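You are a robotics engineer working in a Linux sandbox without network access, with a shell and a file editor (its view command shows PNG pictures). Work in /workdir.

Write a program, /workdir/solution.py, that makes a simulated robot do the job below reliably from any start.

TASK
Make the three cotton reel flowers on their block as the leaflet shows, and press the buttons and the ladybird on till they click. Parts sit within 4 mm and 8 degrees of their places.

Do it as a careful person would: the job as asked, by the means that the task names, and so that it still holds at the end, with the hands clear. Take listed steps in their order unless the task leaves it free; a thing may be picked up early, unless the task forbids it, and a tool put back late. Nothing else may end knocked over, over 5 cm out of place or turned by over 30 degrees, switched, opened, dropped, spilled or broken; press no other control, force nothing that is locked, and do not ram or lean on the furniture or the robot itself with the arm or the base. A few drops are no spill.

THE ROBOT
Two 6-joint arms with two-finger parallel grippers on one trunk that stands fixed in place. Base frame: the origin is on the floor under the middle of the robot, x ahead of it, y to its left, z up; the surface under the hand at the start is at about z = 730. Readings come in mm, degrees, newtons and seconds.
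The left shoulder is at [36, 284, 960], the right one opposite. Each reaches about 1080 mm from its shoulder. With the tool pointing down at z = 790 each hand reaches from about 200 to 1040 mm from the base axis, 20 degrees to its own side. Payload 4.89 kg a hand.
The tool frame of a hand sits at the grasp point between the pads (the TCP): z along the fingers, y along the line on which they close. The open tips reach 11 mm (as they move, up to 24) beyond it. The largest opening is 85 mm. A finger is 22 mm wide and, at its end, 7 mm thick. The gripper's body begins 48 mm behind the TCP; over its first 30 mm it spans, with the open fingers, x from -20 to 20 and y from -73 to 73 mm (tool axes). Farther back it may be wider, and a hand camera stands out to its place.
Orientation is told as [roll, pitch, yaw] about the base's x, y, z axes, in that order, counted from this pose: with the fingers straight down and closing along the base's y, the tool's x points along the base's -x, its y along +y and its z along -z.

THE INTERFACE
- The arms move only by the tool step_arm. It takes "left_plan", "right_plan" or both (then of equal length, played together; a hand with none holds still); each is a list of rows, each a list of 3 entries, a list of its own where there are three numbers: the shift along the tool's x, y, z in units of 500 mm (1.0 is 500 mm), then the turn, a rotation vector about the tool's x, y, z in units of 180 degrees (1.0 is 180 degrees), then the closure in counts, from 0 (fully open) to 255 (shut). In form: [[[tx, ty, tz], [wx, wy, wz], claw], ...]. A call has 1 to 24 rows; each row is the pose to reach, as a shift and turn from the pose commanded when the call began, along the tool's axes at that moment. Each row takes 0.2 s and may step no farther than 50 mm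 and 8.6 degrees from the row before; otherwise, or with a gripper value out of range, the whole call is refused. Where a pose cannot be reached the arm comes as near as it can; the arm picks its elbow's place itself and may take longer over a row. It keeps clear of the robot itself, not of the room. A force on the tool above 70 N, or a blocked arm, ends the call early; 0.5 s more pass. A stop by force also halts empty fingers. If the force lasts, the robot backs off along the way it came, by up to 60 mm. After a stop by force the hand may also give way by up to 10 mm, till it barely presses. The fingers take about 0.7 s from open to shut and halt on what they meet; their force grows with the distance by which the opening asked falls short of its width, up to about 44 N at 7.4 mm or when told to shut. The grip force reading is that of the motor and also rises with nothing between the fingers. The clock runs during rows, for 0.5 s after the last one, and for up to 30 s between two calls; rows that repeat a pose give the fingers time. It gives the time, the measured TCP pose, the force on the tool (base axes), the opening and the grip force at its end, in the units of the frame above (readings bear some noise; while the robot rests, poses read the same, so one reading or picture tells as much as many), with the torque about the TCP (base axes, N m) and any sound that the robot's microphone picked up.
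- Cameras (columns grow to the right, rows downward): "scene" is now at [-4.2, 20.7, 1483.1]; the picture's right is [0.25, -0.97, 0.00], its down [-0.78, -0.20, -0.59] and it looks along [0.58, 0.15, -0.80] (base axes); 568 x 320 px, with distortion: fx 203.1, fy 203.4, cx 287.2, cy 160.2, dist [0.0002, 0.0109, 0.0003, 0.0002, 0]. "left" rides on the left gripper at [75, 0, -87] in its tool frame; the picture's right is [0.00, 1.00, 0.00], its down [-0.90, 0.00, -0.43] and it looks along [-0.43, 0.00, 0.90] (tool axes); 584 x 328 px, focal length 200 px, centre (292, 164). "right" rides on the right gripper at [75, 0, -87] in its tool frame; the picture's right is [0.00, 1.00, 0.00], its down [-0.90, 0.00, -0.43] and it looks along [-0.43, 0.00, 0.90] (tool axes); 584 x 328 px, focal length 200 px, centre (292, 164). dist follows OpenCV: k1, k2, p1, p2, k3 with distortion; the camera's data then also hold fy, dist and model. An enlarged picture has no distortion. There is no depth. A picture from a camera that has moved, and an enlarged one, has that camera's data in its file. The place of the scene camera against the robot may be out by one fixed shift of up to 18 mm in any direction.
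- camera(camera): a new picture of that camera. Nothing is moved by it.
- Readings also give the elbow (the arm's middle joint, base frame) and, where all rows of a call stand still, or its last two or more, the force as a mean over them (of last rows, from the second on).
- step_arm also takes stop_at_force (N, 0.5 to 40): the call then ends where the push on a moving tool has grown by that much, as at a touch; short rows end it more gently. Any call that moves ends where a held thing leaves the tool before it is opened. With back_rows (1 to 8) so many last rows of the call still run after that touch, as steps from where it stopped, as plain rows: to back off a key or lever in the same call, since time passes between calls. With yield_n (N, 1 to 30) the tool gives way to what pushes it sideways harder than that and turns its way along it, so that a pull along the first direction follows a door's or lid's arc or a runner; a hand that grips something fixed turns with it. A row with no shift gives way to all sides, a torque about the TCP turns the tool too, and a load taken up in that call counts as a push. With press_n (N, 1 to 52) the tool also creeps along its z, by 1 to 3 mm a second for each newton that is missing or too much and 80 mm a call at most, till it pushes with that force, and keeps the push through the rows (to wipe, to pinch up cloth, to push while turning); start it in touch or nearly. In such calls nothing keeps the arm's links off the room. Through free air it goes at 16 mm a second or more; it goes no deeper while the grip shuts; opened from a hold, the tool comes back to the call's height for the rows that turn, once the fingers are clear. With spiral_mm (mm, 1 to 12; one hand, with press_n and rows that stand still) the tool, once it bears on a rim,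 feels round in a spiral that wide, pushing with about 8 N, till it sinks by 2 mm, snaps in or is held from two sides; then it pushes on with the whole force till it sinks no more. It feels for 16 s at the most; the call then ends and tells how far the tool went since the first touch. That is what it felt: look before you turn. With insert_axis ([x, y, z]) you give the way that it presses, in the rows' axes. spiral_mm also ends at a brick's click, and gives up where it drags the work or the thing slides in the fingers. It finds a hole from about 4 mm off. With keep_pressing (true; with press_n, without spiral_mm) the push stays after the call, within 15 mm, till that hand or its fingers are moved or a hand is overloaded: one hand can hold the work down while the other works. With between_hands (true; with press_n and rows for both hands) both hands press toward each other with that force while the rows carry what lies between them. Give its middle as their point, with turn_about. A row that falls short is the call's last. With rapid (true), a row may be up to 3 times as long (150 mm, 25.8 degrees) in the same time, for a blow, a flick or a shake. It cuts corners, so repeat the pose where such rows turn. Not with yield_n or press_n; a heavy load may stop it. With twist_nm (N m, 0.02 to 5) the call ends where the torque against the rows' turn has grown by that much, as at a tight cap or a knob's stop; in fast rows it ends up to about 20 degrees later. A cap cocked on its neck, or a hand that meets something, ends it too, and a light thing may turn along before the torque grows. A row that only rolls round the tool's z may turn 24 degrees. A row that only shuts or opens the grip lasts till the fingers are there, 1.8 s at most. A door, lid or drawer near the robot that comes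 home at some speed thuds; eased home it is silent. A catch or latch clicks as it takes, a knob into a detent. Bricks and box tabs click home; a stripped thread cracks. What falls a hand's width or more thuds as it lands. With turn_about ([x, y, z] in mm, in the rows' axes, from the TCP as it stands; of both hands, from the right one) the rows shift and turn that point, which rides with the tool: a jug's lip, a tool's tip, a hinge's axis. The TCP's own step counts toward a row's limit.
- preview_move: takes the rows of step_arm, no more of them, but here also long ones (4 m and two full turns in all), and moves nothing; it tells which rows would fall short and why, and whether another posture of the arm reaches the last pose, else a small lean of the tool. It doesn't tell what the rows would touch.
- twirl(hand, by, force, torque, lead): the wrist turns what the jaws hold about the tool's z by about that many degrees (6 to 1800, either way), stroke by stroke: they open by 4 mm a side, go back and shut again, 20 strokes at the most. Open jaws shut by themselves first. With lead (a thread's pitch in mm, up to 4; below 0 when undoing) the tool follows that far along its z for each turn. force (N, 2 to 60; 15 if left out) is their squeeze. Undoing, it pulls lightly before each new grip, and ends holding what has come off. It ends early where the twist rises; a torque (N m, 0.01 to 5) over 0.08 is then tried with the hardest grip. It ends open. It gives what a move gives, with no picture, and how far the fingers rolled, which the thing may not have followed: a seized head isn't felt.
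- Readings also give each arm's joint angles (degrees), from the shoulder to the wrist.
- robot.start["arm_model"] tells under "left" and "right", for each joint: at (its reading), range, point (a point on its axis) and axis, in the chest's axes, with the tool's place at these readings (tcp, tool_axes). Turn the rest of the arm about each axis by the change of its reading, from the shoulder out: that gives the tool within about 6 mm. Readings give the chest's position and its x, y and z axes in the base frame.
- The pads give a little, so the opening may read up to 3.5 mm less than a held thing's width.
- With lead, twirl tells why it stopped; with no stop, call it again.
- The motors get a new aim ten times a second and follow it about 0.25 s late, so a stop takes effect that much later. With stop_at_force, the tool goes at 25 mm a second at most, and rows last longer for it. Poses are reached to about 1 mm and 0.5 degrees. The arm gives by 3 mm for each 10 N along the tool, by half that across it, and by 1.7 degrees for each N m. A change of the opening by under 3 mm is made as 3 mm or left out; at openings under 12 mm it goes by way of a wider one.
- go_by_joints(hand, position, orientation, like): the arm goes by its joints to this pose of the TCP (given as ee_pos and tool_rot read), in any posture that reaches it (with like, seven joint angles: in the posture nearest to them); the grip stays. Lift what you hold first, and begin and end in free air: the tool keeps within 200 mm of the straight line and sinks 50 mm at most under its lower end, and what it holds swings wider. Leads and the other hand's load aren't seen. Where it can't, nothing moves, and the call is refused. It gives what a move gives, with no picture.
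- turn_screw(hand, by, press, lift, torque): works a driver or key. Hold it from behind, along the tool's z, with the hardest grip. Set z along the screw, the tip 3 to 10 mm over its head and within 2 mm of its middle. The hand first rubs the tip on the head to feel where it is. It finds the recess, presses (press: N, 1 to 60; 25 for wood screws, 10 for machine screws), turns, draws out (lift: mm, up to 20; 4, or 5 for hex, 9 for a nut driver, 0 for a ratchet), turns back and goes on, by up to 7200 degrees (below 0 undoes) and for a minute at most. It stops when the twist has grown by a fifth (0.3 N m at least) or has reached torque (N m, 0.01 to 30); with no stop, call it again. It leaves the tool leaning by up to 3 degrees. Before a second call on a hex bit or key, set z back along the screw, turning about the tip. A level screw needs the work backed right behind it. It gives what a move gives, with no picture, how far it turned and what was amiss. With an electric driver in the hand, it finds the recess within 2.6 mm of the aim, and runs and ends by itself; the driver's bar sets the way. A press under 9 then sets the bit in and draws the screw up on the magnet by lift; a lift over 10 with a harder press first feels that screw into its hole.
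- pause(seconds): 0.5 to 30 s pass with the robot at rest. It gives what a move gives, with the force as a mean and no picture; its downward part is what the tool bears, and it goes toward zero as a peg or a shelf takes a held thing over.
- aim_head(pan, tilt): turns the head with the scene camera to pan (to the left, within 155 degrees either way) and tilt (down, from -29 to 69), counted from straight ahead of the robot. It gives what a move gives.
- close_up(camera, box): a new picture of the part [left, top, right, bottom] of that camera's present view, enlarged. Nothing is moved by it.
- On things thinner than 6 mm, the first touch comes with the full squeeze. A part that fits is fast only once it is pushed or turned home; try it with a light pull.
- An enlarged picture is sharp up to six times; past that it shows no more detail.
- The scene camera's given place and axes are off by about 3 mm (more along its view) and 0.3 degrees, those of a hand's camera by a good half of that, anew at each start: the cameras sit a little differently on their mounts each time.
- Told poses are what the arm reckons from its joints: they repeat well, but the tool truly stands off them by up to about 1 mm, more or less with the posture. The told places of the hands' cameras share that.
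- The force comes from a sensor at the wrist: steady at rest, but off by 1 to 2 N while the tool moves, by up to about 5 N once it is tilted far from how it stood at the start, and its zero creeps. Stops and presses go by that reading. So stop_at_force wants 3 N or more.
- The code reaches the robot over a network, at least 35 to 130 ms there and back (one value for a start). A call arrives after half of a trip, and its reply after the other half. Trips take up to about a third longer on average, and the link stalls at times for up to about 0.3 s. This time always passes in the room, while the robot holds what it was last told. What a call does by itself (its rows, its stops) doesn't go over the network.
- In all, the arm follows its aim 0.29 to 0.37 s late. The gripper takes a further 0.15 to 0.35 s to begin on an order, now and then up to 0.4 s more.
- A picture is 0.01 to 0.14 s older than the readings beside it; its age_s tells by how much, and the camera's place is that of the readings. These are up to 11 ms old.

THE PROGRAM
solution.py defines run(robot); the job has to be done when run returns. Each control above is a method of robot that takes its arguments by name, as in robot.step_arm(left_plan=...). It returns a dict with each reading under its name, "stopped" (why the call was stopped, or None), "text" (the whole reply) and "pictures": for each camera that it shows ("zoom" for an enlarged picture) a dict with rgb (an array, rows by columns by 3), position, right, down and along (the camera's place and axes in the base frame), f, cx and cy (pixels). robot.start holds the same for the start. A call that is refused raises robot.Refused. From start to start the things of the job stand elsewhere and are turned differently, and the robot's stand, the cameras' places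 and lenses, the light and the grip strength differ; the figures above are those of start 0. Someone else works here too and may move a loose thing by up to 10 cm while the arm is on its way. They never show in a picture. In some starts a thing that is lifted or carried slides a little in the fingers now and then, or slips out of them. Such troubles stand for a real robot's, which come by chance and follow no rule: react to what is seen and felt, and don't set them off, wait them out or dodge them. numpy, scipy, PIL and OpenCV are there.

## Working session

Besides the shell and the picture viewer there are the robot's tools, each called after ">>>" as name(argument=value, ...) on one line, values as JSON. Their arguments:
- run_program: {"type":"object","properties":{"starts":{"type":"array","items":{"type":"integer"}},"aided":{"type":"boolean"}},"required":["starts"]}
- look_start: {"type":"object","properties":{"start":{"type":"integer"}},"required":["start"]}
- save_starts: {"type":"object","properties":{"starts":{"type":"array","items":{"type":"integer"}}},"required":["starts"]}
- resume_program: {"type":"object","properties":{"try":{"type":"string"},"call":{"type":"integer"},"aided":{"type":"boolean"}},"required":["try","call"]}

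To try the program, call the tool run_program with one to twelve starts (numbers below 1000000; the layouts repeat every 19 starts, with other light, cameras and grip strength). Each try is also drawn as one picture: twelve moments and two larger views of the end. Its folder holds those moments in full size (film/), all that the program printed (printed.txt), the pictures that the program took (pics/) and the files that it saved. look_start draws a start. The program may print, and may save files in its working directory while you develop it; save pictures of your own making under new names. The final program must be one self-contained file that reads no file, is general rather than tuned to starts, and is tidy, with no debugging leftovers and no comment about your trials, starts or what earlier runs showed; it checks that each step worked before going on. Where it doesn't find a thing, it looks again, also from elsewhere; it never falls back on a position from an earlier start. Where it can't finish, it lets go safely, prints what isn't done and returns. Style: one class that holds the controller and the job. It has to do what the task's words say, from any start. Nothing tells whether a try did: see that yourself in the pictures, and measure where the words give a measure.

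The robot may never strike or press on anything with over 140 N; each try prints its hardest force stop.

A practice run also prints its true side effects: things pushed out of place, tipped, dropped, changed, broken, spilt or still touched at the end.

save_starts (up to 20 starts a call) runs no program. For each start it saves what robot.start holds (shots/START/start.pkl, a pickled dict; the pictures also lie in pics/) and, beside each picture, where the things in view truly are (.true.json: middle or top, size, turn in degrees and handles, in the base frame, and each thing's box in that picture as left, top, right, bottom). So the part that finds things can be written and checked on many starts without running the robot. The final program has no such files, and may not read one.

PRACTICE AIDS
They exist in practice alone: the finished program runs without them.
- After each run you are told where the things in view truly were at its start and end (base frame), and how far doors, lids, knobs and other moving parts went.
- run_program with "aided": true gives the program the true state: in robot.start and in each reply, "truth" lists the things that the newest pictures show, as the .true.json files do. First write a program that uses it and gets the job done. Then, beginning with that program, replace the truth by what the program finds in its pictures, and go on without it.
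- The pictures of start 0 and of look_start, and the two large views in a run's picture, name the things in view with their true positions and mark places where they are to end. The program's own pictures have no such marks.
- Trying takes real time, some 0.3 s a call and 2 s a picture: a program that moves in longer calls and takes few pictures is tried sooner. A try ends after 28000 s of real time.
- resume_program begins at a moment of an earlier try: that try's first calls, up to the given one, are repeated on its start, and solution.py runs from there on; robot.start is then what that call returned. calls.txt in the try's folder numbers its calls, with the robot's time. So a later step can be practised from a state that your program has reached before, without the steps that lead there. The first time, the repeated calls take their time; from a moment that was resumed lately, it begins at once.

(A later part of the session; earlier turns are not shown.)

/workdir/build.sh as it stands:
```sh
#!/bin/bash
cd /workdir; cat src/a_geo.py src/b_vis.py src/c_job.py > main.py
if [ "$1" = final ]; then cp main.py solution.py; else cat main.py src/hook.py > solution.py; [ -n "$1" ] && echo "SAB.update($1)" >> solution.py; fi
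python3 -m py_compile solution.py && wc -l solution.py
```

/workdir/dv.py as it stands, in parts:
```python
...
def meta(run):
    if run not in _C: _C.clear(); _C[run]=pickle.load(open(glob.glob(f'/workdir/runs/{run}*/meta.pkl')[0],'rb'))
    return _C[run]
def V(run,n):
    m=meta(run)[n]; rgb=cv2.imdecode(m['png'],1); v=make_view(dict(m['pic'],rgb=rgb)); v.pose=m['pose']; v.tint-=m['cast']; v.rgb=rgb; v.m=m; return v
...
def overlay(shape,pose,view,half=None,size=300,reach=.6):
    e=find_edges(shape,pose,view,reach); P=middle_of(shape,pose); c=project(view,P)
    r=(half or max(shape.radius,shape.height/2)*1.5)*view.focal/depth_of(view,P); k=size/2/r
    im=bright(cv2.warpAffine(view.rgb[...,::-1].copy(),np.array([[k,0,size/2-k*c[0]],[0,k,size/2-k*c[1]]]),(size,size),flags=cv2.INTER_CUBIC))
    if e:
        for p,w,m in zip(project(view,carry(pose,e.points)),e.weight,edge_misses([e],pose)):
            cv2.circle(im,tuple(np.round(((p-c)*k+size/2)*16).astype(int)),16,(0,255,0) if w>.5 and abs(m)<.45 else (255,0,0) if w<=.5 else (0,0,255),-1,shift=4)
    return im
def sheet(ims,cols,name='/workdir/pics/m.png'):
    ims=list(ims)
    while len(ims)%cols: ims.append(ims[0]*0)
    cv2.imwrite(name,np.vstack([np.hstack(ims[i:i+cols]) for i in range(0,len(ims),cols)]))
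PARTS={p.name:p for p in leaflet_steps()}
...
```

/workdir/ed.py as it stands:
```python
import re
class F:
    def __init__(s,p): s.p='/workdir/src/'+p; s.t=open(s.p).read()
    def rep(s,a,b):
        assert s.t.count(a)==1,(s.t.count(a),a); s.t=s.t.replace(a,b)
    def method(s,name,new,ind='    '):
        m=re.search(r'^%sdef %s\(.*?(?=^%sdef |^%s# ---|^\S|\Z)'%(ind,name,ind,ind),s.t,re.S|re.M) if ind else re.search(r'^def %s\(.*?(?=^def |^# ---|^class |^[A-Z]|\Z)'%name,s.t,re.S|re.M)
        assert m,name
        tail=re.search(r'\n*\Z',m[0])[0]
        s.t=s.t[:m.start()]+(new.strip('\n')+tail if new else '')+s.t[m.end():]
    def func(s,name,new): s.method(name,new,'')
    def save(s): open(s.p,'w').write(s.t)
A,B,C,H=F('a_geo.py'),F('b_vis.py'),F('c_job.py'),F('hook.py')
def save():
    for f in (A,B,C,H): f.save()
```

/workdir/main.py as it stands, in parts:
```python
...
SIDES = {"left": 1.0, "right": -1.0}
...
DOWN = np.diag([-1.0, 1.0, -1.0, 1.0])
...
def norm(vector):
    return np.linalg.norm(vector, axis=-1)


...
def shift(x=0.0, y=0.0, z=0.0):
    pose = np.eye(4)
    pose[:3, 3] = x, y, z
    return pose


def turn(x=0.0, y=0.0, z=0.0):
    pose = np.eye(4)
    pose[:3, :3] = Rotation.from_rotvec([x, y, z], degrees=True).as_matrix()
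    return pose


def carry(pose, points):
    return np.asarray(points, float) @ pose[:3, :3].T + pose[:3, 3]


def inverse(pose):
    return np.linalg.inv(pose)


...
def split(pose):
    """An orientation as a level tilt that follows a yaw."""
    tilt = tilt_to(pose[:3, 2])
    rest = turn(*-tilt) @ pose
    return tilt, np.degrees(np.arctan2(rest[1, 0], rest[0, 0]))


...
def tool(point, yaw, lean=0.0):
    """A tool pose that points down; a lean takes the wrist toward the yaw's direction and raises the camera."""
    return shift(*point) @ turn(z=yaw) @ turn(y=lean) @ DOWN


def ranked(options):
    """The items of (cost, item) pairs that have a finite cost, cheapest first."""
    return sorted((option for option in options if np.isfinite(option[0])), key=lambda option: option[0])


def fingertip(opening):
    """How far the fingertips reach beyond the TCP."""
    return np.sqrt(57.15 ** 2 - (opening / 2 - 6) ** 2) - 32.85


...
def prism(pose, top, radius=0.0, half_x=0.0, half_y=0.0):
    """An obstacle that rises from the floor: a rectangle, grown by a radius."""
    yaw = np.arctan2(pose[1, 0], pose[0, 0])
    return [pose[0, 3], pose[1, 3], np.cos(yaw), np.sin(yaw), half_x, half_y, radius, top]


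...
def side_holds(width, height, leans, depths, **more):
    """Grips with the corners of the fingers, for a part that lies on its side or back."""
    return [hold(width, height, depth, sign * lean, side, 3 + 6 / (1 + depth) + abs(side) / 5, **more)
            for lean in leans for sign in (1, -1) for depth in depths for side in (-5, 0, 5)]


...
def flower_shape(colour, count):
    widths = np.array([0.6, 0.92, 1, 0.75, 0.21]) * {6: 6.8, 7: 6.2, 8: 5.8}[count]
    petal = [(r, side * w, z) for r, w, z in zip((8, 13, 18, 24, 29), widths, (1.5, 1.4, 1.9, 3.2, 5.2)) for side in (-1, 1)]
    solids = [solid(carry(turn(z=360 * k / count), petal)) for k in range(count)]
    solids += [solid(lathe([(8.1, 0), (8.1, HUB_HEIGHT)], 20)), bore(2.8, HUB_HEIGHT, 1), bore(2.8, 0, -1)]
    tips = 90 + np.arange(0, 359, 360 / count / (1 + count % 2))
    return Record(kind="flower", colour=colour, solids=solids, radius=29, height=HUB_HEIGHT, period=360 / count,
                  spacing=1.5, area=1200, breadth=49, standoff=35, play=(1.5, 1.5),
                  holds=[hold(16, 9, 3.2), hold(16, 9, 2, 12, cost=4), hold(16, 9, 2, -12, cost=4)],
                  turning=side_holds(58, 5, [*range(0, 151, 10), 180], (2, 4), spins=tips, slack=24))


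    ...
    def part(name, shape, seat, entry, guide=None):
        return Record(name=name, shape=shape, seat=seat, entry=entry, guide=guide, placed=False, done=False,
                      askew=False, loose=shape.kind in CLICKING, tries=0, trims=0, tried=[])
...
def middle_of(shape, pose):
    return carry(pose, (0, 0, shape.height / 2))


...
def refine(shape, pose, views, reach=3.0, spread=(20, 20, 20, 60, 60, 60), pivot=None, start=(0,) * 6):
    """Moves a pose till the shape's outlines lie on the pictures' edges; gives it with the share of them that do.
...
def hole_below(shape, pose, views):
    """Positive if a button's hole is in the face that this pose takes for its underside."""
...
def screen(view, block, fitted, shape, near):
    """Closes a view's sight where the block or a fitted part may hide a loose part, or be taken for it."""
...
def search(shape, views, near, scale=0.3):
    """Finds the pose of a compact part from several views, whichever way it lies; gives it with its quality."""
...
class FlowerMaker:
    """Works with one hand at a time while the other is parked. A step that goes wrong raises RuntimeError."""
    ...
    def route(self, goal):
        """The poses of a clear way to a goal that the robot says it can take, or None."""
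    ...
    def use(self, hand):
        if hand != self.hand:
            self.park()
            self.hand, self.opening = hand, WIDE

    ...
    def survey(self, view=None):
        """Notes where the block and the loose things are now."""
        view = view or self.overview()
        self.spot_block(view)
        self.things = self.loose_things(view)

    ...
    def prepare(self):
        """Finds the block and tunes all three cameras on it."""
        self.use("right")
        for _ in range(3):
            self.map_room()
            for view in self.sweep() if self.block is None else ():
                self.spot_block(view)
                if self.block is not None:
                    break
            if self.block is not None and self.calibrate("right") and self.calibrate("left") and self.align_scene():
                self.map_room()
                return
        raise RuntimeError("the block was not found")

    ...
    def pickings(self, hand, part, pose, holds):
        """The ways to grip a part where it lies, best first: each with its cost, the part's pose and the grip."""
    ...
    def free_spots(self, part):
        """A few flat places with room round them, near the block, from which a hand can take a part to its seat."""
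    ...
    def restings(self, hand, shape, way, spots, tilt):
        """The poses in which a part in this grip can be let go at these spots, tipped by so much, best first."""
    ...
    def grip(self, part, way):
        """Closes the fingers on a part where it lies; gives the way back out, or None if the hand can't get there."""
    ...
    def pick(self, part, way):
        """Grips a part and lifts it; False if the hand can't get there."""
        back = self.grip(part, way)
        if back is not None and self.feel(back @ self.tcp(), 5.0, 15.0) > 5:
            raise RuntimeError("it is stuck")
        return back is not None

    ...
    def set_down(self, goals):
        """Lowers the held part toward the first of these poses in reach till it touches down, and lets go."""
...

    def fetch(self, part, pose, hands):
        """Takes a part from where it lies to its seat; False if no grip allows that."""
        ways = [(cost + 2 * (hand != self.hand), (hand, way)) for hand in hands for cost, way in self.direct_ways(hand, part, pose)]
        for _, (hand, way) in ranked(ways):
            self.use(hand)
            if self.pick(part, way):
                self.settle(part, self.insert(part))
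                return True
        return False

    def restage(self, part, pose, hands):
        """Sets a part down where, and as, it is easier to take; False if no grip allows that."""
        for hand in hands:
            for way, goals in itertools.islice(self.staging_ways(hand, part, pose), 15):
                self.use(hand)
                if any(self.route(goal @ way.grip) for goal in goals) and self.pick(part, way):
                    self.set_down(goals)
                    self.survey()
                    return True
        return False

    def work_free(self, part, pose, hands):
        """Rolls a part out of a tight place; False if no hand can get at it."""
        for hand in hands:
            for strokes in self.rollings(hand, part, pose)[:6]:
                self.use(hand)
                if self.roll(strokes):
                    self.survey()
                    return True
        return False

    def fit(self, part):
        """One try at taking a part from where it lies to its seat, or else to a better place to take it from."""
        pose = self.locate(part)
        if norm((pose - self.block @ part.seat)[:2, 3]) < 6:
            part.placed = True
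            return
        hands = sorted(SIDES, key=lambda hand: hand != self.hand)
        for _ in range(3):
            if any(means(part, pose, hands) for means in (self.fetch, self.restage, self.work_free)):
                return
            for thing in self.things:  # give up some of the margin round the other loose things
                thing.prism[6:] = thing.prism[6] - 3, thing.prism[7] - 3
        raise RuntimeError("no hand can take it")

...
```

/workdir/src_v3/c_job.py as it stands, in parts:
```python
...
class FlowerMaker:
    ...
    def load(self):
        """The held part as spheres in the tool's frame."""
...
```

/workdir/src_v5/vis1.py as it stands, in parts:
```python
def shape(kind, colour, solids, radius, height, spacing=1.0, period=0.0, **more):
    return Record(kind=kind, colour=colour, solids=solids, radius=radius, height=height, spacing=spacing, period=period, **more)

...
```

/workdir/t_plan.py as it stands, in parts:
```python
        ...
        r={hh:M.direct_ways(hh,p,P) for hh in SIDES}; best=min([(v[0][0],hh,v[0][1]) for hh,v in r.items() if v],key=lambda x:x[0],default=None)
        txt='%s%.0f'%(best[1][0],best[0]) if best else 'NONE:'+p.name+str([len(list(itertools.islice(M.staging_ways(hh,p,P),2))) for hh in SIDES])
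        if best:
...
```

```bash
cd /workdir && python3 - <<'E'
from dv import *
M=meta('035_start67')
for m in M[350:362]: print(m['n'],m['call'],m['stack'][-1],m['cam'],[(t['name'][:8],t['centre'],t['tilt']) for t in m['truth'] if 'button' in t['name']][:3])
E
python3 dv.py 035_start67 351 352 353 358 363 364
```

```text
350 1110 survey scene [('yellow b', [620.0, 159.0, 742.0], 129), ('yellow b', [546.0, 170.0, 771.0], 180), ('yellow b', [561.0, 198.0, 855.0], 1)]
351 1114 examine right [('yellow b', [620.0, 159.0, 742.0], 129), ('yellow b', [546.0, 170.0, 771.0], 180), ('yellow b', [561.0, 198.0, 855.0], 1)]
352 1117 examine right [('yellow b', [620.0, 159.0, 742.0], 129), ('yellow b', [546.0, 170.0, 771.0], 180), ('yellow b', [561.0, 198.0, 855.0], 1)]
353 1120 examine right [('yellow b', [620.0, 159.0, 742.0], 129), ('yellow b', [546.0, 170.0, 771.0], 180), ('yellow b', [561.0, 198.0, 855.0], 1)]
354 1123 survey scene [('yellow b', [620.0, 159.0, 742.0], 129), ('yellow b', [546.0, 170.0, 771.0], 180), ('yellow b', [561.0, 198.0, 855.0], 1)]
355 1124 survey scene [('yellow b', [620.0, 159.0, 742.0], 129), ('yellow b', [546.0, 170.0, 771.0], 180), ('yellow b', [561.0, 198.0, 855.0], 1)]
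356 1125 survey scene [('yellow b', [620.0, 159.0, 742.0], 129), ('yellow b', [546.0, 170.0, 771.0], 180), ('yellow b', [561.0, 198.0, 855.0], 1)]
357 1126 survey scene [('yellow b', [620.0, 159.0, 742.0], 129), ('yellow b', [546.0, 170.0, 771.0], 180), ('yellow b', [561.0, 198.0, 855.0], 1)]
358 1131 pick right [('yellow b', [620.0, 159.0, 742.0], 129), ('yellow b', [546.0, 170.0, 771.0], 180), ('yellow b', [561.0, 198.0, 855.0], 1)]
359 1138 survey scene [('yellow b', [620.0, 158.0, 742.0], 129), ('yellow b', [546.0, 170.0, 771.0], 180), ('yellow b', [561.0, 198.0, 855.0], 1)]
360 1139 survey scene [('yellow b', [620.0, 158.0, 742.0], 129), ('yellow b', [546.0, 170.0, 771.0], 180), ('yellow b', [561.0, 198.0, 855.0], 1)]
361 1140 survey scene [('yellow b', [620.0, 158.0, 742.0], 129), ('yellow b', [546.0, 170.0, 771.0], 180), ('yellow b', [561.0, 198.0, 855.0], 1)]
```

View /workdir/pics/m.png

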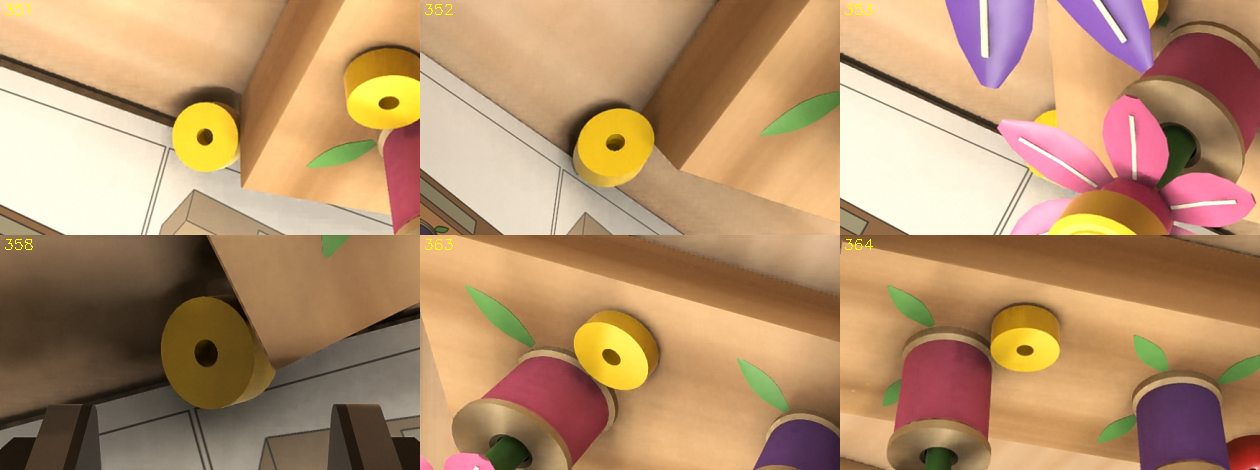

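```bash
cd /workdir && cat > t_state.py <<'E'
import pickle,time,sys
exec(open('/workdir/main.py').read())
np.set_printoptions(suppress=True,precision=1,linewidth=200)
start=pickle.load(open('/workdir/shots/0/start.pkl','rb'))
def state(block,leaflet,nplaced,hand='right'):
    M=FlowerMaker(Record(start=start)); M.doubt=0; M.table=730.4
    M.leaflet=shift(*leaflet,730.4); M.boards=[M.leaflet@shift(-140,k*280) for k in(1,-1)]
    M.block=shift(*block[:2],766.4)@turn(z=block[2])
    M.rack=[prism(M.leaflet@shift(-45,280+d),764,4,15,32) for d in (-58,0,58)]
    for p in M.parts[:nplaced]: p.placed=p.done=True
    M.hand=hand; M.part=M.parts[nplaced]
    return M
E
python3 - <<'E'
from t_state import *
M=state((479.9,178.4,-167.2),(634,148.5),11)
p=M.part; P=shift(545.7,169.6,776.8)@turn(y=180)
print(carry(inverse(M.block),P[:3,3]))
for h in SIDES:
    t=time.time(); w=M.pickings(h,p,P,p.shape.holds+p.shape.turning); print(h,len(w),[(round(c,1)) for c,_ in w[:5]],time.time()-t)
    print(M.free_spots(p))
E
```

```text
[-62.2  23.2  10.4]
left 0 [] 2.7600455284118652
[array([504. ,  44.5, 730.4]), array([474. ,  44.5, 730.4]), array([504. ,  18.5, 730.4]), array([534. ,  18.5, 730.4])]
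right 0 [] 2.2560975551605225
[array([504. ,  44.5, 730.4]), array([474. ,  44.5, 730.4]), array([504. ,  18.5, 730.4]), array([534. ,  18.5, 730.4])]
```

```bash
cd /workdir && python3 - <<'E'
from ed import *
A.func('hold','''
def hold(width, height, depth, lean=0.0, side=0.0, cost=0.0, spins=None, slack=4.0, chord=0.0):
    """A grip in the part's frame that puts its axis, or a chord so far off it, at a height so deep behind the fingertips.
    It may be taken at any spin about the axis, or only at the given ones; the fingers stop within the slack of the width."""
    pose = tool((chord, 0, height), 0, lean) @ shift(x=-side, z=depth - fingertip(width))
    return Record(pose=pose, width=width, lean=lean, cost=cost, spins=spins, slack=slack)
''')
A.rep('''    tips = 90 + np.arange(0, 359, 360 / count / (1 + count % 2))
''','''    half, turning = 180 * (count // 2) / count, []  # half the angle between the petals that lie farthest apart
    for angle in {half, 180 - half}:
        turning += side_holds(58 * np.sin(np.radians(angle)), 5, [*range(0, 151, 10), 180], (2, 4), slack=24,
                              spins=np.arange(0, 359, 360 / count) - angle, chord=29 * np.cos(np.radians(angle)))
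''')
A.rep('''                  holds=[hold(16, 9, 3.2), hold(16, 9, 2, 12, cost=4), hold(16, 9, 2, -12, cost=4)],
                  turning=side_holds(58, 5, [*range(0, 151, 10), 180], (2, 4), spins=tips, slack=24))''',
'''                  holds=[hold(16, 9, 3.2), hold(16, 9, 2, 12, cost=4), hold(16, 9, 2, -12, cost=4)], turning=turning)''')
C.method('staging_ways','''
    def staging_ways(self, part, pose):
        """Yields hands and grips, each with the poses at which a part can then be set down where there is more room:
        upright, or so that it falls upright, or else as it lies."""
        shape, spots, now = part.shape, self.free_spots(part), norm(split(pose)[0])
        holds = shape.holds + shape.turning
        groups = [[choice for choice in holds if abs(choice.lean) == lean] for lean in {abs(choice.lean) for choice in holds}]
        ways = ranked((cost + 2 * (hand != self.hand), (hand, way)) for hand in SIDES for group in groups
                      for cost, way in self.pickings(hand, part, pose, group)[:4])
        for tilt in [90] if shape.kind == "stem" else [*range(0, min(int(now), 80) + 1, 10), now]:
            options = ((hand, way, self.restings(hand, shape, way, spots, tilt)[:8]) for _, (hand, way) in ways)
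            yield from itertools.islice((option for option in options if option[2]), 12)
''')
C.method('restage','''
    def restage(self, part, pose):
        """Sets a part down where, and as, it is easier to take; False if no grip allows that."""
        for hand, way, goals in self.staging_ways(part, pose):
            self.use(hand)
            if self.route(way.pose @ way.grip) and any(self.route(goal @ way.grip) for goal in goals) and self.pick(part, way):
                self.set_down(goals)
                self.survey()
                return True
        return False
''')
C.rep('def fetch(self, part, pose, hands):','def fetch(self, part, pose):')
C.rep('(hand, way)) for hand in hands for cost, way in self.direct_ways','(hand, way)) for hand in SIDES for cost, way in self.direct_ways')
C.rep('def work_free(self, part, pose, hands):','def work_free(self, part, pose):')
C.rep('''        for hand in hands:
            for strokes in self.rollings''','''        for hand in sorted(SIDES, key=lambda name: name != self.hand):
            for strokes in self.rollings''')
C.rep('''        hands = sorted(SIDES, key=lambda hand: hand != self.hand)
        for _ in range(3):
            if any(means(part, pose, hands) for''','''        for _ in range(3):
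            if any(means(part, pose) for''')
save()
E
sed -i 's/\[len(list(itertools.islice(M.staging_ways(hh,p,P),2))) for hh in SIDES\]/len(list(itertools.islice(M.staging_ways(p,P),2)))/' t_plan.py
./build.sh && python3 - <<'E'
from t_state import *
for n in (7,8,9):
    M=state((452,192,37),(634,200),n); p=M.part
    h=[x for x in p.shape.turning if x.lean==0][0]
    tips=np.array([carry(turn(z=360*k/round(360/p.shape.period)),(29,0,5)) for k in range(round(360/p.shape.period))])
    for hh in [x for x in p.shape.turning if x.lean==0 and x.cost==min(y.cost for y in p.shape.turning)]:
        print(p.name,hh.width,np.round(sorted(carry(inverse(turn(z=hh.spins[1])@hh.pose),tips),key=lambda q:-abs(q[1]))[:2],1).tolist())
    for xy in ((351.6,276.8),(528,49)):
        t=time.time(); P=shift(*xy,742.4)@turn(z=20)@turn(y=180)
        for hand,way,goals in itertools.islice(M.staging_ways(p,P),3): print('  ',xy,hand,'lean %.0f'%norm(split(way.pose@way.grip@DOWN)[0]),'tilt %.0f'%norm(split(goals[0])[0]),goals[0][:3,3],'%.0fs'%(time.time()-t))
E
```

```text
1890 solution.py
pink flower 58.0 [[-0.0, 29.0, 15.5], [0.0, -29.0, 15.5]]
pink flower 58.0 [[-0.0, 29.0, 15.5], [0.0, -29.0, 15.5]]
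   (351.6, 276.8) right lean 60 tilt 70 [529.1  67.2 752.9] 3s
   (351.6, 276.8) right lean 50 tilt 70 [536.8  65.1 752.9] 3s
   (351.6, 276.8) right lean 60 tilt 70 [529.1  67.2 752.9] 3s
   (528, 49) right lean 40 tilt 80 [534.   64.1 754.9] 3s
   (528, 49) right lean 50 tilt 80 [529.8  65.8 754.9] 3s
   (528, 49) right lean 40 tilt 80 [534.   64.1 754.9] 3s
purple flower 58.0 [[0.0, 29.0, 15.5], [-0.0, -29.0, 15.5]]
purple flower 58.0 [[0.0, 29.0, 15.5], [-0.0, -29.0, 15.5]]
   (351.6, 276.8) right lean 60 tilt 70 [530.   66.  755.9] 4s
   (351.6, 276.8) right lean 50 tilt 70 [534.   64.4 755.9] 4s
   (351.6, 276.8) right lean 60 tilt 70 [530.   66.  755.9] 4s
   (528, 49) right lean 40 tilt 80 [534.   64.1 758.1] 4s
   (528, 49) right lean 50 tilt 80 [529.8  65.8 758.1] 4s
   (528, 49) right lean 50 tilt 80 [529.8  65.8 758.1] 4s
orange flower 56.54581890654577 [[-0.0, 28.3, 15.8], [-0.0, -28.3, 15.8]]
orange flower 56.54581890654577 [[-0.0, 28.3, 15.8], [-0.0, -28.3, 15.8]]
orange flower 56.54581890654577 [[0.0, 28.3, 15.8], [0.0, -28.3, 15.8]]
orange flower 56.54581890654577 [[0.0, 28.3, 15.8], [0.0, -28.3, 15.8]]
   (351.6, 276.8) right lean 60 tilt 70 [380.5 299.6 753.7] 5s
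   (351.6, 276.8) right lean 60 tilt 70 [528.9  67.6 755.9] 5s
   (351.6, 276.8) right lean 50 tilt 70 [534.   64.4 753.7] 5s
   (528, 49) right lean 40 tilt 80 [533.3  64.1 755.8] 5s
   (528, 49) right lean 40 tilt 80 [348.1 278.7 758.1] 5s
   (528, 49) right lean 40 tilt 80 [537.7  65.4 755.8] 5s
```

```bash
cd /workdir && ./build.sh "kinds=('flower',), only=('stem','flower'), times=2"
```

```text
1891 solution.py
```

>>> run_program(starts=[57,65,46,47,48,49], aided=true)

```text
start 57: the program ran to its end; ended at 1119 s after 790 calls; force stops 0; side effects: none; picture: runs/036_start57/film.png
truly, at the start (base frame, mm): flower block middle [452.0, 192.0, 751.0], turned 37.0 degrees; short green stem middle [585.0, 422.0, 801.0], turned 90.0 degrees; pink cotton reel middle [385.0, 597.0, 754.0], turned 36.0 degrees; pink tin flower middle [688.0, -98.0, 736.0], turned -139.0 degrees; long green stem middle [585.0, 538.0, 828.0], turned 90.0 degrees; purple cotton reel middle [362.0, 501.0, 758.0], turned -24.0 degrees; purple tin flower middle [432.0, -168.0, 744.0], turned -97.0 degrees; medium green stem middle [585.0, 480.0, 814.0], turned 90.0 degrees; orange cotton reel middle [521.0, 444.0, 758.0], turned 92.0 degrees; orange tin flower middle [551.0, -23.0, 744.0], turned -15.0 degrees; yellow button middle [373.0, 15.0, 743.0], turned -180.0 degrees; yellow button middle [689.0, -195.0, 735.0], turned 102.0 degrees; yellow button middle [584.0, -195.0, 735.0], turned 44.0 degrees; wooden ladybird middle [474.0, 15.0, 745.0], turned 38.0 degrees; flower leaflet middle [726.0, 200.0, 863.0], turned -90.0 degrees; petal board middle [490.0, -80.0, 734.0], turned -90.0 degrees
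truly, at the end (base frame, mm): flower block middle [452.0, 192.0, 751.0], turned 37.0 degrees; short green stem middle [386.0, 142.0, 799.0], turned 22.0 degrees; pink cotton reel middle [385.0, 597.0, 754.0], turned 36.0 degrees; pink tin flower middle [386.0, 142.0, 843.0], turned -22.0 degrees; long green stem middle [452.0, 192.0, 826.0], turned 82.0 degrees; purple cotton reel middle [362.0, 501.0, 758.0], turned -24.0 degrees; purple tin flower middle [452.0, 192.0, 898.0], turned -143.0 degrees; medium green stem middle [518.0, 241.0, 812.0], turned 67.0 degrees; orange cotton reel middle [521.0, 444.0, 758.0], turned 92.0 degrees; orange tin flower middle [517.0, 240.0, 870.0], turned -169.0 degrees; yellow button middle [373.0, 15.0, 743.0], turned -180.0 degrees; yellow button middle [689.0, -195.0, 735.0], turned 102.0 degrees; yellow button middle [584.0, -195.0, 735.0], turned 44.0 degrees; wooden ladybird middle [474.0, 15.0, 745.0], turned 38.0 degrees
All three flowers and the ladybird are in place.

start 65: the program ran to its end; ended at 969 s after 654 calls; force stops 0; side effects: none; picture: runs/036_start65/film.png
truly, at the start (base frame, mm): flower block middle [496.0, 138.0, 751.0], turned -141.0 degrees; short green stem middle [635.0, 372.0, 801.0], turned 90.0 degrees; pink cotton reel middle [424.0, 547.0, 754.0], turned 49.0 degrees; pink tin flower middle [622.0, -227.0, 744.0], turned 10.0 degrees; long green stem middle [635.0, 488.0, 828.0], turned 90.0 degrees; purple cotton reel middle [572.0, 512.0, 758.0], turned -110.0 degrees; purple tin flower middle [527.0, -144.0, 744.0], turned 32.0 degrees; medium green stem middle [635.0, 430.0, 814.0], turned 90.0 degrees; orange cotton reel middle [382.0, 364.0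, 754.0], turned 156.0 degrees; orange tin flower middle [545.0, -57.0, 744.0], turned 88.0 degrees; yellow button middle [486.0, -31.0, 743.0], turned -105.0 degrees; yellow button middle [705.0, -91.0, 735.0], turned -72.0 degrees; yellow button middle [420.0, -226.0, 743.0], turned 100.0 degrees; wooden ladybird middle [403.0, -49.0, 745.0], turned 146.0 degrees; flower leaflet middle [776.0, 150.0, 863.0], turned -90.0 degrees; petal board middle [540.0, -130.0, 734.0], turned -90.0 degrees
truly, at the end (base frame, mm): flower block middle [496.0, 138.0, 751.0], turned -141.0 degrees; short green stem middle [559.0, 190.0, 799.0], turned 25.0 degrees; pink cotton reel middle [424.0, 547.0, 754.0], turned 49.0 degrees; pink tin flower middle [560.0, 190.0, 843.0], turned 39.0 degrees; long green stem middle [496.0, 138.0, 826.0], turned 40.0 degrees; purple cotton reel middle [572.0, 512.0, 758.0], turned -110.0 degrees; purple tin flower middle [496.0, 138.0, 898.0], turned 85.0 degrees; medium green stem middle [432.0, 86.0, 812.0], turned 40.0 degrees; orange cotton reel middle [382.0, 363.0, 754.0], turned 156.0 degrees; orange tin flower middle [431.0, 87.0, 870.0], turned 117.0 degrees; yellow button middle [486.0, -31.0, 743.0], turned -105.0 degrees; yellow button middle [705.0, -91.0, 735.0], turned -72.0 degrees; yellow button middle [420.0, -226.0, 743.0], turned 100.0 degrees; wooden ladybird middle [403.0, -49.0, 745.0], turned 146.0 degrees
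All three flowers and the ladybird are in place.

start 46: the program ran to its end; ended at 950 s after 713 calls; force stops 0; side effects: none; picture: runs/036_start46/film.png
truly, at the start (base frame, mm): flower block middle [496.0, 138.0, 751.0], turned -141.0 degrees; short green stem middle [635.0, 372.0, 801.0], turned 90.0 degrees; pink cotton reel middle [424.0, 547.0, 754.0], turned 49.0 degrees; pink tin flower middle [622.0, -227.0, 744.0], turned 10.0 degrees; long green stem middle [635.0, 488.0, 828.0], turned 90.0 degrees; purple cotton reel middle [572.0, 512.0, 758.0], turned -110.0 degrees; purple tin flower middle [527.0, -144.0, 744.0], turned 32.0 degrees; medium green stem middle [635.0, 430.0, 814.0], turned 90.0 degrees; orange cotton reel middle [382.0, 364.0, 754.0], turned 156.0 degrees; orange tin flower middle [545.0, -57.0, 744.0], turned 88.0 degrees; yellow button middle [486.0, -31.0, 743.0], turned -105.0 degrees; yellow button middle [705.0, -91.0, 735.0], turned -72.0 degrees; yellow button middle [420.0, -226.0, 743.0], turned 100.0 degrees; wooden ladybird middle [403.0, -49.0, 745.0], turned 146.0 degrees; flower leaflet middle [776.0, 150.0, 863.0], turned -90.0 degrees; petal board middle [540.0, -130.0, 734.0], turned -90.0 degrees
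truly, at the end (base frame, mm): flower block middle [496.0, 138.0, 751.0], turned -141.0 degrees; short green stem middle [560.0, 190.0, 799.0], turned 40.0 degrees; pink cotton reel middle [424.0, 547.0, 754.0], turned 49.0 degrees; pink tin flower middle [560.0, 190.0, 843.0], turned 39.0 degrees; long green stem middle [496.0, 138.0, 826.0], turned 70.0 degrees; purple cotton reel middle [572.0, 512.0, 758.0], turned -110.0 degrees; purple tin flower middle [531.0, 149.0, 772.0], turned 60.0 degrees; medium green stem middle [432.0, 86.0, 812.0], turned 69.0 degrees; orange cotton reel middle [382.0, 363.0, 754.0], turned 156.0 degrees; orange tin flower middle [432.0, 87.0, 870.0], turned 116.0 degrees; yellow button middle [486.0, -31.0, 743.0], turned -105.0 degrees; yellow button middle [705.0, -91.0, 735.0], turned -72.0 degrees; yellow button middle [420.0, -226.0, 743.0], turned 100.0 degrees; wooden ladybird middle [403.0, -49.0, 745.0], turned 146.0 degrees
purple flower: no hand can take it
purple flower: no hand can take it
purple flower: no hand can take it
purple flower: no hand can take it
purple flower: no hand can take it
purple flower: no hand can take it
GAVE UP purple flower
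GAVE UP purple flower
Not done: purple flower

start 47: the program ran to its end; ended at 859 s after 619 calls; force stops 0; side effects: none; picture: runs/036_start47/film.png
truly, at the start (base frame, mm): flower block middle [471.0, 145.0, 751.0], turned -12.0 degrees; short green stem middle [585.0, 422.0, 801.0], turned 90.0 degrees; pink cotton reel middle [503.0, 564.0, 758.0], turned -150.0 degrees; pink tin flower middle [580.0, -147.0, 744.0], turned -172.0 degrees; long green stem middle [585.0, 538.0, 828.0], turned 90.0 degrees; purple cotton reel middle [383.0, 534.0, 758.0], turned -168.0 degrees; purple tin flower middle [490.0, -128.0, 744.0], turned 90.0 degrees; medium green stem middle [585.0, 480.0, 814.0], turned 90.0 degrees; orange cotton reel middle [392.0, 631.0, 750.0], turned -138.0 degrees; orange tin flower middle [575.0, -31.0, 744.0], turned 90.0 degrees; yellow button middle [503.0, -40.0, 743.0], turned -126.0 degrees; yellow button middle [555.0, -85.0, 743.0], turned -164.0 degrees; yellow button middle [454.0, -194.0, 735.0], turned -139.0 degrees; wooden ladybird middle [468.0, 1.0, 745.0], turned 87.0 degrees; flower leaflet middle [726.0, 200.0, 863.0], turned -90.0 degrees; petal board middle [490.0, -80.0, 734.0], turned -90.0 degrees
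truly, at the end (base frame, mm): flower block middle [471.0, 145.0, 751.0], turned -12.0 degrees; short green stem middle [391.0, 162.0, 799.0], turned 18.0 degrees; pink cotton reel middle [503.0, 564.0, 758.0], turned -150.0 degrees; pink tin flower middle [391.0, 162.0, 843.0], turned 168.0 degrees; long green stem middle [471.0, 145.0, 826.0], turned 33.0 degrees; purple cotton reel middle [383.0, 534.0, 758.0], turned -168.0 degrees; purple tin flower middle [471.0, 145.0, 898.0], turned 78.0 degrees; medium green stem middle [551.0, 128.0, 812.0], turned 33.0 degrees; orange cotton reel middle [392.0, 631.0, 750.0], turned -138.0 degrees; orange tin flower middle [550.0, 128.0, 870.0], turned -166.0 degrees; yellow button middle [503.0, -40.0, 743.0], turned -126.0 degrees; yellow button middle [555.0, -85.0, 743.0], turned -164.0 degrees; yellow button middle [454.0, -194.0, 735.0], turned -139.0 degrees; wooden ladybird middle [468.0, 1.0, 745.0], turned 87.0 degrees
All three flowers and the ladybird are in place.

start 48: the program ran to its end; ended at 1159 s after 800 calls; force stops 0; side effects: none; picture: runs/036_start48/film.png
truly, at the start (base frame, mm): flower block middle [480.0, 178.0, 751.0], turned -167.0 degrees; short green stem middle [584.0, 372.0, 801.0], turned 90.0 degrees; pink cotton reel middle [508.0, 549.0, 750.0], turned 31.0 degrees; pink tin flower middle [616.0, -221.0, 744.0], turned 164.0 degrees; long green stem middle [585.0, 488.0, 828.0], turned 90.0 degrees; purple cotton reel middle [368.0, 436.0, 758.0], turned -166.0 degrees; purple tin flower middle [499.0, -170.0, 744.0], turned -107.0 degrees; medium green stem middle [585.0, 430.0, 814.0], turned 90.0 degrees; orange cotton reel middle [413.0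, 492.0, 758.0], turned 84.0 degrees; orange tin flower middle [552.0, -38.0, 744.0], turned -21.0 degrees; yellow button middle [392.0, -35.0, 743.0], turned -166.0 degrees; yellow button middle [432.0, -238.0, 740.0], turned -178.0 degrees; yellow button middle [613.0, -147.0, 743.0], turned 33.0 degrees; wooden ladybird middle [465.0, -51.0, 745.0], turned -15.0 degrees; flower leaflet middle [726.0, 150.0, 863.0], turned -90.0 degrees; petal board middle [490.0, -130.0, 734.0], turned -90.0 degrees
truly, at the end (base frame, mm): flower block middle [480.0, 182.0, 751.0], turned -167.0 degrees; short green stem middle [560.0, 200.0, 799.0], turned 28.0 degrees; pink cotton reel middle [508.0, 549.0, 750.0], turned 31.0 degrees; pink tin flower middle [560.0, 200.0, 843.0], turned -167.0 degrees; long green stem middle [480.0, 182.0, 826.0], turned 69.0 degrees; purple cotton reel middle [368.0, 436.0, 758.0], turned -166.0 degrees; purple tin flower middle [480.0, 183.0, 898.0], turned -166.0 degrees; medium green stem middle [400.0, 164.0, 812.0], turned 43.0 degrees; orange cotton reel middle [413.0, 492.0, 758.0], turned 84.0 degrees; orange tin flower middle [401.0, 163.0, 870.0], turned -116.0 degrees; yellow button middle [392.0, -35.0, 743.0], turned -166.0 degrees; yellow button middle [432.0, -238.0, 740.0], turned -178.0 degrees; yellow button middle [613.0, -147.0, 743.0], turned 33.0 degrees; wooden ladybird middle [465.0, -51.0, 745.0], turned -15.0 degrees
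orange flower: the fingers did not close on it
orange flower: the fingers did not close on it
GAVE UP orange flower
GAVE UP orange flower
Not done: orange flower

start 49: the program ran to its end; ended at 1084 s after 769 calls; force stops 0; side effects: none; picture: runs/036_start49/film.png
truly, at the start (base frame, mm): flower block middle [596.0, 188.0, 751.0], turned -98.0 degrees; short green stem middle [635.0, 422.0, 801.0], turned 90.0 degrees; pink cotton reel middle [440.0, 447.0, 758.0], turned -123.0 degrees; pink tin flower middle [635.0, -129.0, 744.0], turned 90.0 degrees; long green stem middle [635.0, 538.0, 828.0], turned 90.0 degrees; purple cotton reel middle [368.0, 498.0, 745.0], turned -76.0 degrees; purple tin flower middle [519.0, -179.0, 744.0], turned 160.0 degrees; medium green stem middle [635.0, 480.0, 814.0], turned 90.0 degrees; orange cotton reel middle [537.0, 474.0, 758.0], turned 37.0 degrees; orange tin flower middle [608.0, -30.0, 744.0], turned -31.0 degrees; yellow button middle [440.0, 32.0, 741.0], turned 21.0 degrees; yellow button middle [489.0, -50.0, 743.0], turned -6.0 degrees; yellow button middle [650.0, -195.0, 735.0], turned -117.0 degrees; wooden ladybird middle [387.0, -177.0, 737.0], turned -179.0 degrees; flower leaflet middle [776.0, 200.0, 863.0], turned -90.0 degrees; petal board middle [540.0, -80.0, 734.0], turned -90.0 degrees
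truly, at the end (base frame, mm): flower block middle [596.0, 188.0, 751.0], turned -98.0 degrees; short green stem middle [607.0, 270.0, 799.0], turned 37.0 degrees; pink cotton reel middle [440.0, 447.0, 758.0], turned -123.0 degrees; pink tin flower middle [607.0, 270.0, 843.0], turned 142.0 degrees; long green stem middle [596.0, 188.0, 826.0], turned 51.0 degrees; purple cotton reel middle [368.0, 498.0, 745.0], turned -76.0 degrees; purple tin flower middle [595.0, 188.0, 898.0], turned 127.0 degrees; medium green stem middle [585.0, 107.0, 812.0], turned 37.0 degrees; orange cotton reel middle [537.0, 474.0, 758.0], turned 37.0 degrees; orange tin flower middle [584.0, 108.0, 870.0], turned 108.0 degrees; yellow button middle [440.0, 32.0, 741.0], turned 21.0 degrees; yellow button middle [489.0, -50.0, 743.0], turned -6.0 degrees; yellow button middle [650.0, -195.0, 735.0], turned -117.0 degrees; wooden ladybird middle [387.0, -177.0, 737.0], turned -179.0 degrees
All three flowers and the ladybird are in place.
```

```bash
cd /workdir && for s in 57 65 46 47 48 49; do echo "== $s"; grep "!! \(SABOTAGE\|TROUBLE\|GAVE\|MOVED\)\|> restage\|^END" runs/036_start$s/log.txt | grep -v "it slipped" | cut -c1-130 | sed 's/  */ /g' | uniq | awk '!/no hand/' | head -24; done; grep -h "^ *- search" runs/036_start46/log.txt | tail -3 | cut -c1-200
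```

```text
== 57
 !! SABOTAGE pink flower row 3 of 10 [333.0, 207.5, 985.4]
 !! SABOTAGE pink flower row 5 of 9 [386.0, 221.9, 971.2]
 !! MOVED pink tin flower [420. 162. 772.] [417. 182. 772.] 0
 !! SABOTAGE purple flower row 12 of 17 [532.9, 165.8, 981.5]
 !! MOVED purple tin flower [ 432. -168. 744.] [528. 152. 736.] 0
 !! SABOTAGE purple flower row 3 of 7 [433.0, 275.2, 980.8]
 !! SABOTAGE orange flower row 6 of 14 [592.9, 190.3, 917.4]
 !! MOVED orange tin flower [551. -23. 744.] [587. 143. 736.] 0
 !! SABOTAGE orange flower row 0 of 7 [483.0, 318.7, 952.6]
 > restage orange flower <T [596.9 208.9 740.8] t1.9 y-7.6> #624 right
 > restage orange flower <T [353.4 276.6 740.4] t0.7 y70.2> #671 right
 !! MOVED orange tin flower [353. 278. 736.] [349. 316. 736.] 0
END calls 790 pics 257 clock 1119.3 real 995
== 65
 !! SABOTAGE pink flower row 6 of 17 [635.3, 118.5, 843.0]
 !! MOVED pink tin flower [ 622. -227. 744.] [635. 14. 736.] 0
 !! SABOTAGE pink flower row 5 of 10 [635.1, 151.9, 926.0]
 !! MOVED pink tin flower [635. 14. 736.] [621. 94. 736.] 0
 !! SABOTAGE purple flower row 3 of 7 [490.3, 225.1, 981.1]
 > restage purple flower <T [492.1 217.9 753.6] t44.7 y-81.8> #422 right
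 !! MOVED purple tin flower [495. 214. 750.] [394. 248. 736.] 180
 > restage purple flower <T [393.7 249. 741.6] t0.2 y-44.4> #471 right
 !! MOVED purple tin flower [394. 248. 736.] [472. 285. 736.] 0
END calls 654 pics 200 clock 969.0 real 868
== 46
 !! SABOTAGE pink flower row 0 of 17 [625.5, -141.2, 842.9]
 !! SABOTAGE pink flower row 3 of 7 [525.9, 269.3, 925.6]
 !! SABOTAGE purple flower row 1 of 7 [490.2, 224.1, 980.4]
 > restage purple flower <P [530.6 149.4 765.9] t0.0 y-75.0> #433 left
 > restage purple flower <P [530.7 149.3 766. ] t0.0 y-74.9> #471 left
 > restage purple flower <P [531. 149.3 765.7] t0.0 y15.0> #520 left
 > restage purple flower <P [530.8 149.3 765.8] t0.0 y15.1> #558 left
 > restage purple flower <P [530.7 149.4 765.7] t0.0 y15.0> #596 left
 > restage purple flower <P [530.7 149.3 765.6] t0.0 y-75.0> #634 left
!! GAVE UP purple flower
END calls 713 pics 276 clock 950.3 real 921
== 47
 !! SABOTAGE pink flower row 3 of 7 [437.7, 234.1, 926.1]
 !! SABOTAGE pink flower row 4 of 9 [436.5, 234.5, 927.5]
 !! MOVED pink tin flower [457. 295. 736.] [431. 267. 736.] 0
 !! SABOTAGE purple flower row 2 of 7 [441.9, 225.3, 980.0]
 !! SABOTAGE purple flower row 6 of 10 [472.4, 273.0, 854.6]
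 !! SABOTAGE orange flower row 1 of 7 [545.4, 213.3, 953.7]
END calls 619 pics 204 clock 859.0 real 793
== 48
 !! SABOTAGE pink flower row 1 of 14 [621.8, -94.3, 870.3]
 !! SABOTAGE purple flower row 7 of 16 [554.2, 114.1, 911.0]
 !! MOVED purple tin flower [ 499. -170. 744.] [543. 53. 736.] 0
 !! SABOTAGE purple flower row 0 of 7 [462.9, 262.0, 981.4]
 !! SABOTAGE orange flower row 3 of 10 [443.9, 86.3, 952.8]
 > restage orange flower <T [548.1 58.2 741.9] t0.5 y-7.0> #537 right
!! TROUBLE orange flower the fingers did not close on it
 > restage orange flower <T [576.4 68.6 741.9] t0.3 y-33.6> #576 right
 !! MOVED orange tin flower [552. -38. 744.] [451. 32. 736.] 0
 !! SABOTAGE orange flower row 9 of 13 [470.5, 112.1, 953.7]
 !! MOVED orange tin flower [451. 32. 736.] [421. 179. 772.] 180
 > restage orange flower <T [421. 179.9 777.7] t0.9 y14.0> #663 right
!! TROUBLE orange flower the fingers did not close on it
 !! MOVED orange tin flower [421. 179. 772.] [430. 186. 772.] 180
 > restage orange flower <T [430.1 186.7 777.9] t0.6 y-38.2> #705 right
 !! MOVED orange tin flower [430. 186. 772.] [536. 56. 736.] 0
!! GAVE UP orange flower
END calls 800 pics 256 clock 1158.9 real 1025
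== 49
 !! SABOTAGE pink flower row 0 of 4 [661.6, 203.5, 926.7]
 !! MOVED pink tin flower [ 635. -129. 744.] [669. 215. 743.] 150
 > restage pink flower <T [665.9 214.9 748.3] t30.1 y-30.6> #312 left
 !! MOVED pink tin flower [669. 215. 743.] [435. 173. 736.] 180
 > restage pink flower <T [434.6 172.7 741.5] t0.2 y0.2> #358 left
 !! MOVED pink tin flower [435. 173. 736.] [455. 269. 736.] 0
 !! SABOTAGE pink flower row 1 of 11 [514.7, 303.2, 883.1]
 !! SABOTAGE purple flower row 7 of 16 [641.8, 85.6, 926.1]
 !! MOVED purple tin flower [ 519. -179. 744.] [599. 16. 744.] 0
 !! SABOTAGE purple flower row 3 of 7 [549.7, 260.1, 980.7]
 !! SABOTAGE orange flower row 7 of 11 [517.8, 160.1, 952.9]
 !! SABOTAGE orange flower row 2 of 19 [518.0, 161.1, 904.4]
 !! MOVED orange tin flower [517. 162. 736.] [505. 147. 736.] 0
END calls 769 pics 252 clock 1084.0 real 944
      - search flower (view view view) [567.8 509.2 752.1] = (<T [574.4 511.8 739.6] t32.7 y143.4> 0.02)
      - search flower (view view view) [525.4 153.2 780.1] = (<P [530.7 149.3 765.6] t0.0 y-75.0> 0.70)
      - search flower (view view view) [541.6 -56.9 744.1] = (<P [544.6 -57.3 737.7] t0.1 y-15.1> 0.68)
```

```bash
cd /workdir && cat t_ex.py; cat t_cmp.py; python3 - <<'E'
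from dv import *
M=meta('035_start67')
for m in M:
    if m['stack'][-1]=='examine' and m['point'][0]>600 and m['n']>340: print(m['n'],end=' ')
E
```

```text
# offline: re-run examine fits on stored views
import sys; kinds=sys.argv[1].split(','); runs=sys.argv[2:]; sys.argv=sys.argv[:1]
exec(open('/workdir/dv.py').read())
import re
for run in runs:
    L=open(f'/workdir/runs/{run}/log.txt').read().split('\n'); M=meta(run); name=None; seen=set()
    for l in L:
        m=re.match(r'> fit (.*) #',l)
        if m: name=m[1]
        m=re.match(r' *> examine (\w+) \[(.*)\] #(\d+)',l)
        if not m or m[1] not in kinds: continue
        ns=[x['n'] for x in M if x['call']>int(m[3]) and x['stack'][-1]=='examine'][:3]
        if len(ns)<3 or ns[-1]-ns[0]>2: continue
        shape=PARTS[name].shape; views=[V(run,n) for n in ns]; near=np.array(m[2].split(),float)
        key=(name,tuple((near//25).astype(int)))
        if key in seen: continue
        seen.add(key)
        pose,q=trace_stem(shape,views,near,730.3) if m[1]=='stem' else search(shape,views,near)
        T=[t for v in views for t in v.m['truth'] if shape.kind in t['name']]
        if pose is None or not T: print(run,name,ns,pose is not None,q); continue
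        c=middle_of(shape,pose); t=min(T,key=lambda t:norm(c-t['centre']))
        ex=''
        if m[1]=='button': ex='hole %.2f'%hole_below(shape,pose,views)
        if m[1]=='stem' and pose[2,2]<.9: ex='pin %.2f other %.2f'%(pin_contrast(shape,pose,views),pin_contrast(shape,pose@shift(z=shape.height-19)@turn(y=180),views))
        print(run[4:],name[:12],'q %.2f'%q,(c-t['centre']).round(1),'tilt %.1f/%d'%(norm(split(pose)[0]),t['tilt']),ex,flush=True)
# offline: examine-type fits on stored views, errors against truth. usage: t_cmp.py main.py kinds runs...
import sys,re; src=sys.argv[1]; kinds=sys.argv[2].split(','); runs=sys.argv[3:]; sys.argv=sys.argv[:1]
exec(open('/workdir/dv.py').read().replace('main.py',src))
E=[]
for run in runs:
    L=open(f'/workdir/runs/{run}/log.txt').read().split('\n'); M=meta(run); name=None; seen=set()
    for l in L:
        m=re.match(r'> fit (.*) #',l)
        if m: name=m[1]
        m=re.match(r' *> examine (\w+) \[(.*)\] #(\d+)',l)
        if not m or m[1] not in kinds: continue
        ns=[x['n'] for x in M if x['call']>int(m[3]) and x['stack'][-1]=='examine'][:3]
        if len(ns)<3 or ns[-1]-ns[0]>2: continue
        shape=PARTS[name].shape; near=np.array(m[2].split(),float); key=(shape.kind,tuple((near//25).astype(int)))
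        if key in seen: continue
        seen.add(key); views=[V(run,n) for n in ns]
        T=[t for v in views for t in v.m['truth'] if shape.kind in t['name'] and norm(np.array(t['centre'])-near)<45]
        if not T: continue
        if 'screen' in globals():
            order=list(PARTS.values()); blk=views[0].m['block']; allT=[t for v in views for t in v.m['truth']]
            fitted=[p for p in order[:order.index(PARTS[name])]]
            for v in views: screen(v,blk,fitted,shape,near)
        pose,q=search(shape,views,near)
        if pose is None: print(run,name,'none'); continue
        c=carry(pose,(0,-1.4*(shape.kind=='ladybird'),shape.height/2)); t=min(T,key=lambda t:norm(c-t['centre'])); e=norm(c-t['centre']); dt=norm(split(pose)[0])-t['tilt']
        if shape.kind=='reel': dt=min(abs(dt),abs(180-norm(split(pose)[0])-t['tilt']))
        E.append((q,e,abs(dt)))
        if q<.5 or e>2 or abs(dt)>6: print(run[4:],name[:14],ns[0],'q %.2f'%q,(c-t['centre']).round(1),'tilt %.1f/%d'%(norm(split(pose)[0]),t['tilt']),flush=True)
print(src,len(E),'mean q,e,dt',np.mean(E,0),'median',np.median(E,0))
351 352 353 440 441 442 
```

```bash
cd /workdir && python3 - <<'E'
from dv import *
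run='035_start67'; shape=PARTS['button on the pink flower'].shape; ims=[]
for ns in ((351,352,353),(440,441,442)):
    views=[V(run,n) for n in ns]; near=np.array([610.3,154.1,744.4])
    for v in views: screen(v,v.m['block'],list(PARTS.values())[:11],shape,near)
    pose,q=search(shape,views,near); print(ns,middle_of(shape,pose),norm(split(pose)[0]),q,hole_below(shape,pose,views))
    ims+=[overlay(shape,pose,v,25,210) for v in views]
    res=[]
    for tilt in (50,129):
      for h in range(0,360,30):
        g=shift(620,159,742)@turn(z=h)@turn(y=tilt)@shift(z=-5.25); p,s=refine(shape,g,views); res.append((s,h,middle_of(shape,p),norm(split(p)[0]),hole_below(shape,p,views),p))
    res.sort(key=lambda r:-r[0])
    for r in res[:4]: print('   ',r[:5])
    ims+=[overlay(shape,res[0][5],v,25,210) for v in views]
sheet(ims,6)
E
```

```text
(351, 352, 353) [618.72 155.99 744.85] 12.503674702189047 0.5759508965007315 0.5173157636162742
    (0.7050691246986389, 0, array([620.51, 157.07, 742.32]), np.float64(131.53553693598542), np.float64(1.7355052347953186))
    (0.680549681186676, 60, array([620.5 , 158.24, 741.76]), np.float64(128.7979245805691), np.float64(1.9598770369061331))
    (0.6571351289749146, 90, array([617.94, 155.77, 744.2 ]), np.float64(140.75022980859137), np.float64(0.766287638720975))
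    (0.6540540456771851, 210, array([618.78, 156.09, 744.2 ]), np.float64(52.34872099337031), np.float64(-0.8284491652456196))
(440, 441, 442) [617.74 155.74 744.64] 141.51486234203614 0.6272834532313003 0.7596399997545683
    (0.7922423481941223, 30, array([620.31, 157.8 , 742.09]), np.float64(131.5932028607775), np.float64(1.930578898681673))
    (0.7921194434165955, 60, array([620.29, 158.04, 742.08]), np.float64(130.1738460484611), np.float64(1.8929920855770177))
    (0.7532555460929871, 90, array([617.78, 155.78, 744.56]), np.float64(139.44259816674102), np.float64(0.7210638957633084))
    (0.7268130779266357, 180, array([618.89, 155.89, 744.16]), np.float64(47.215885366636186), np.float64(-1.3123678772871896))
```

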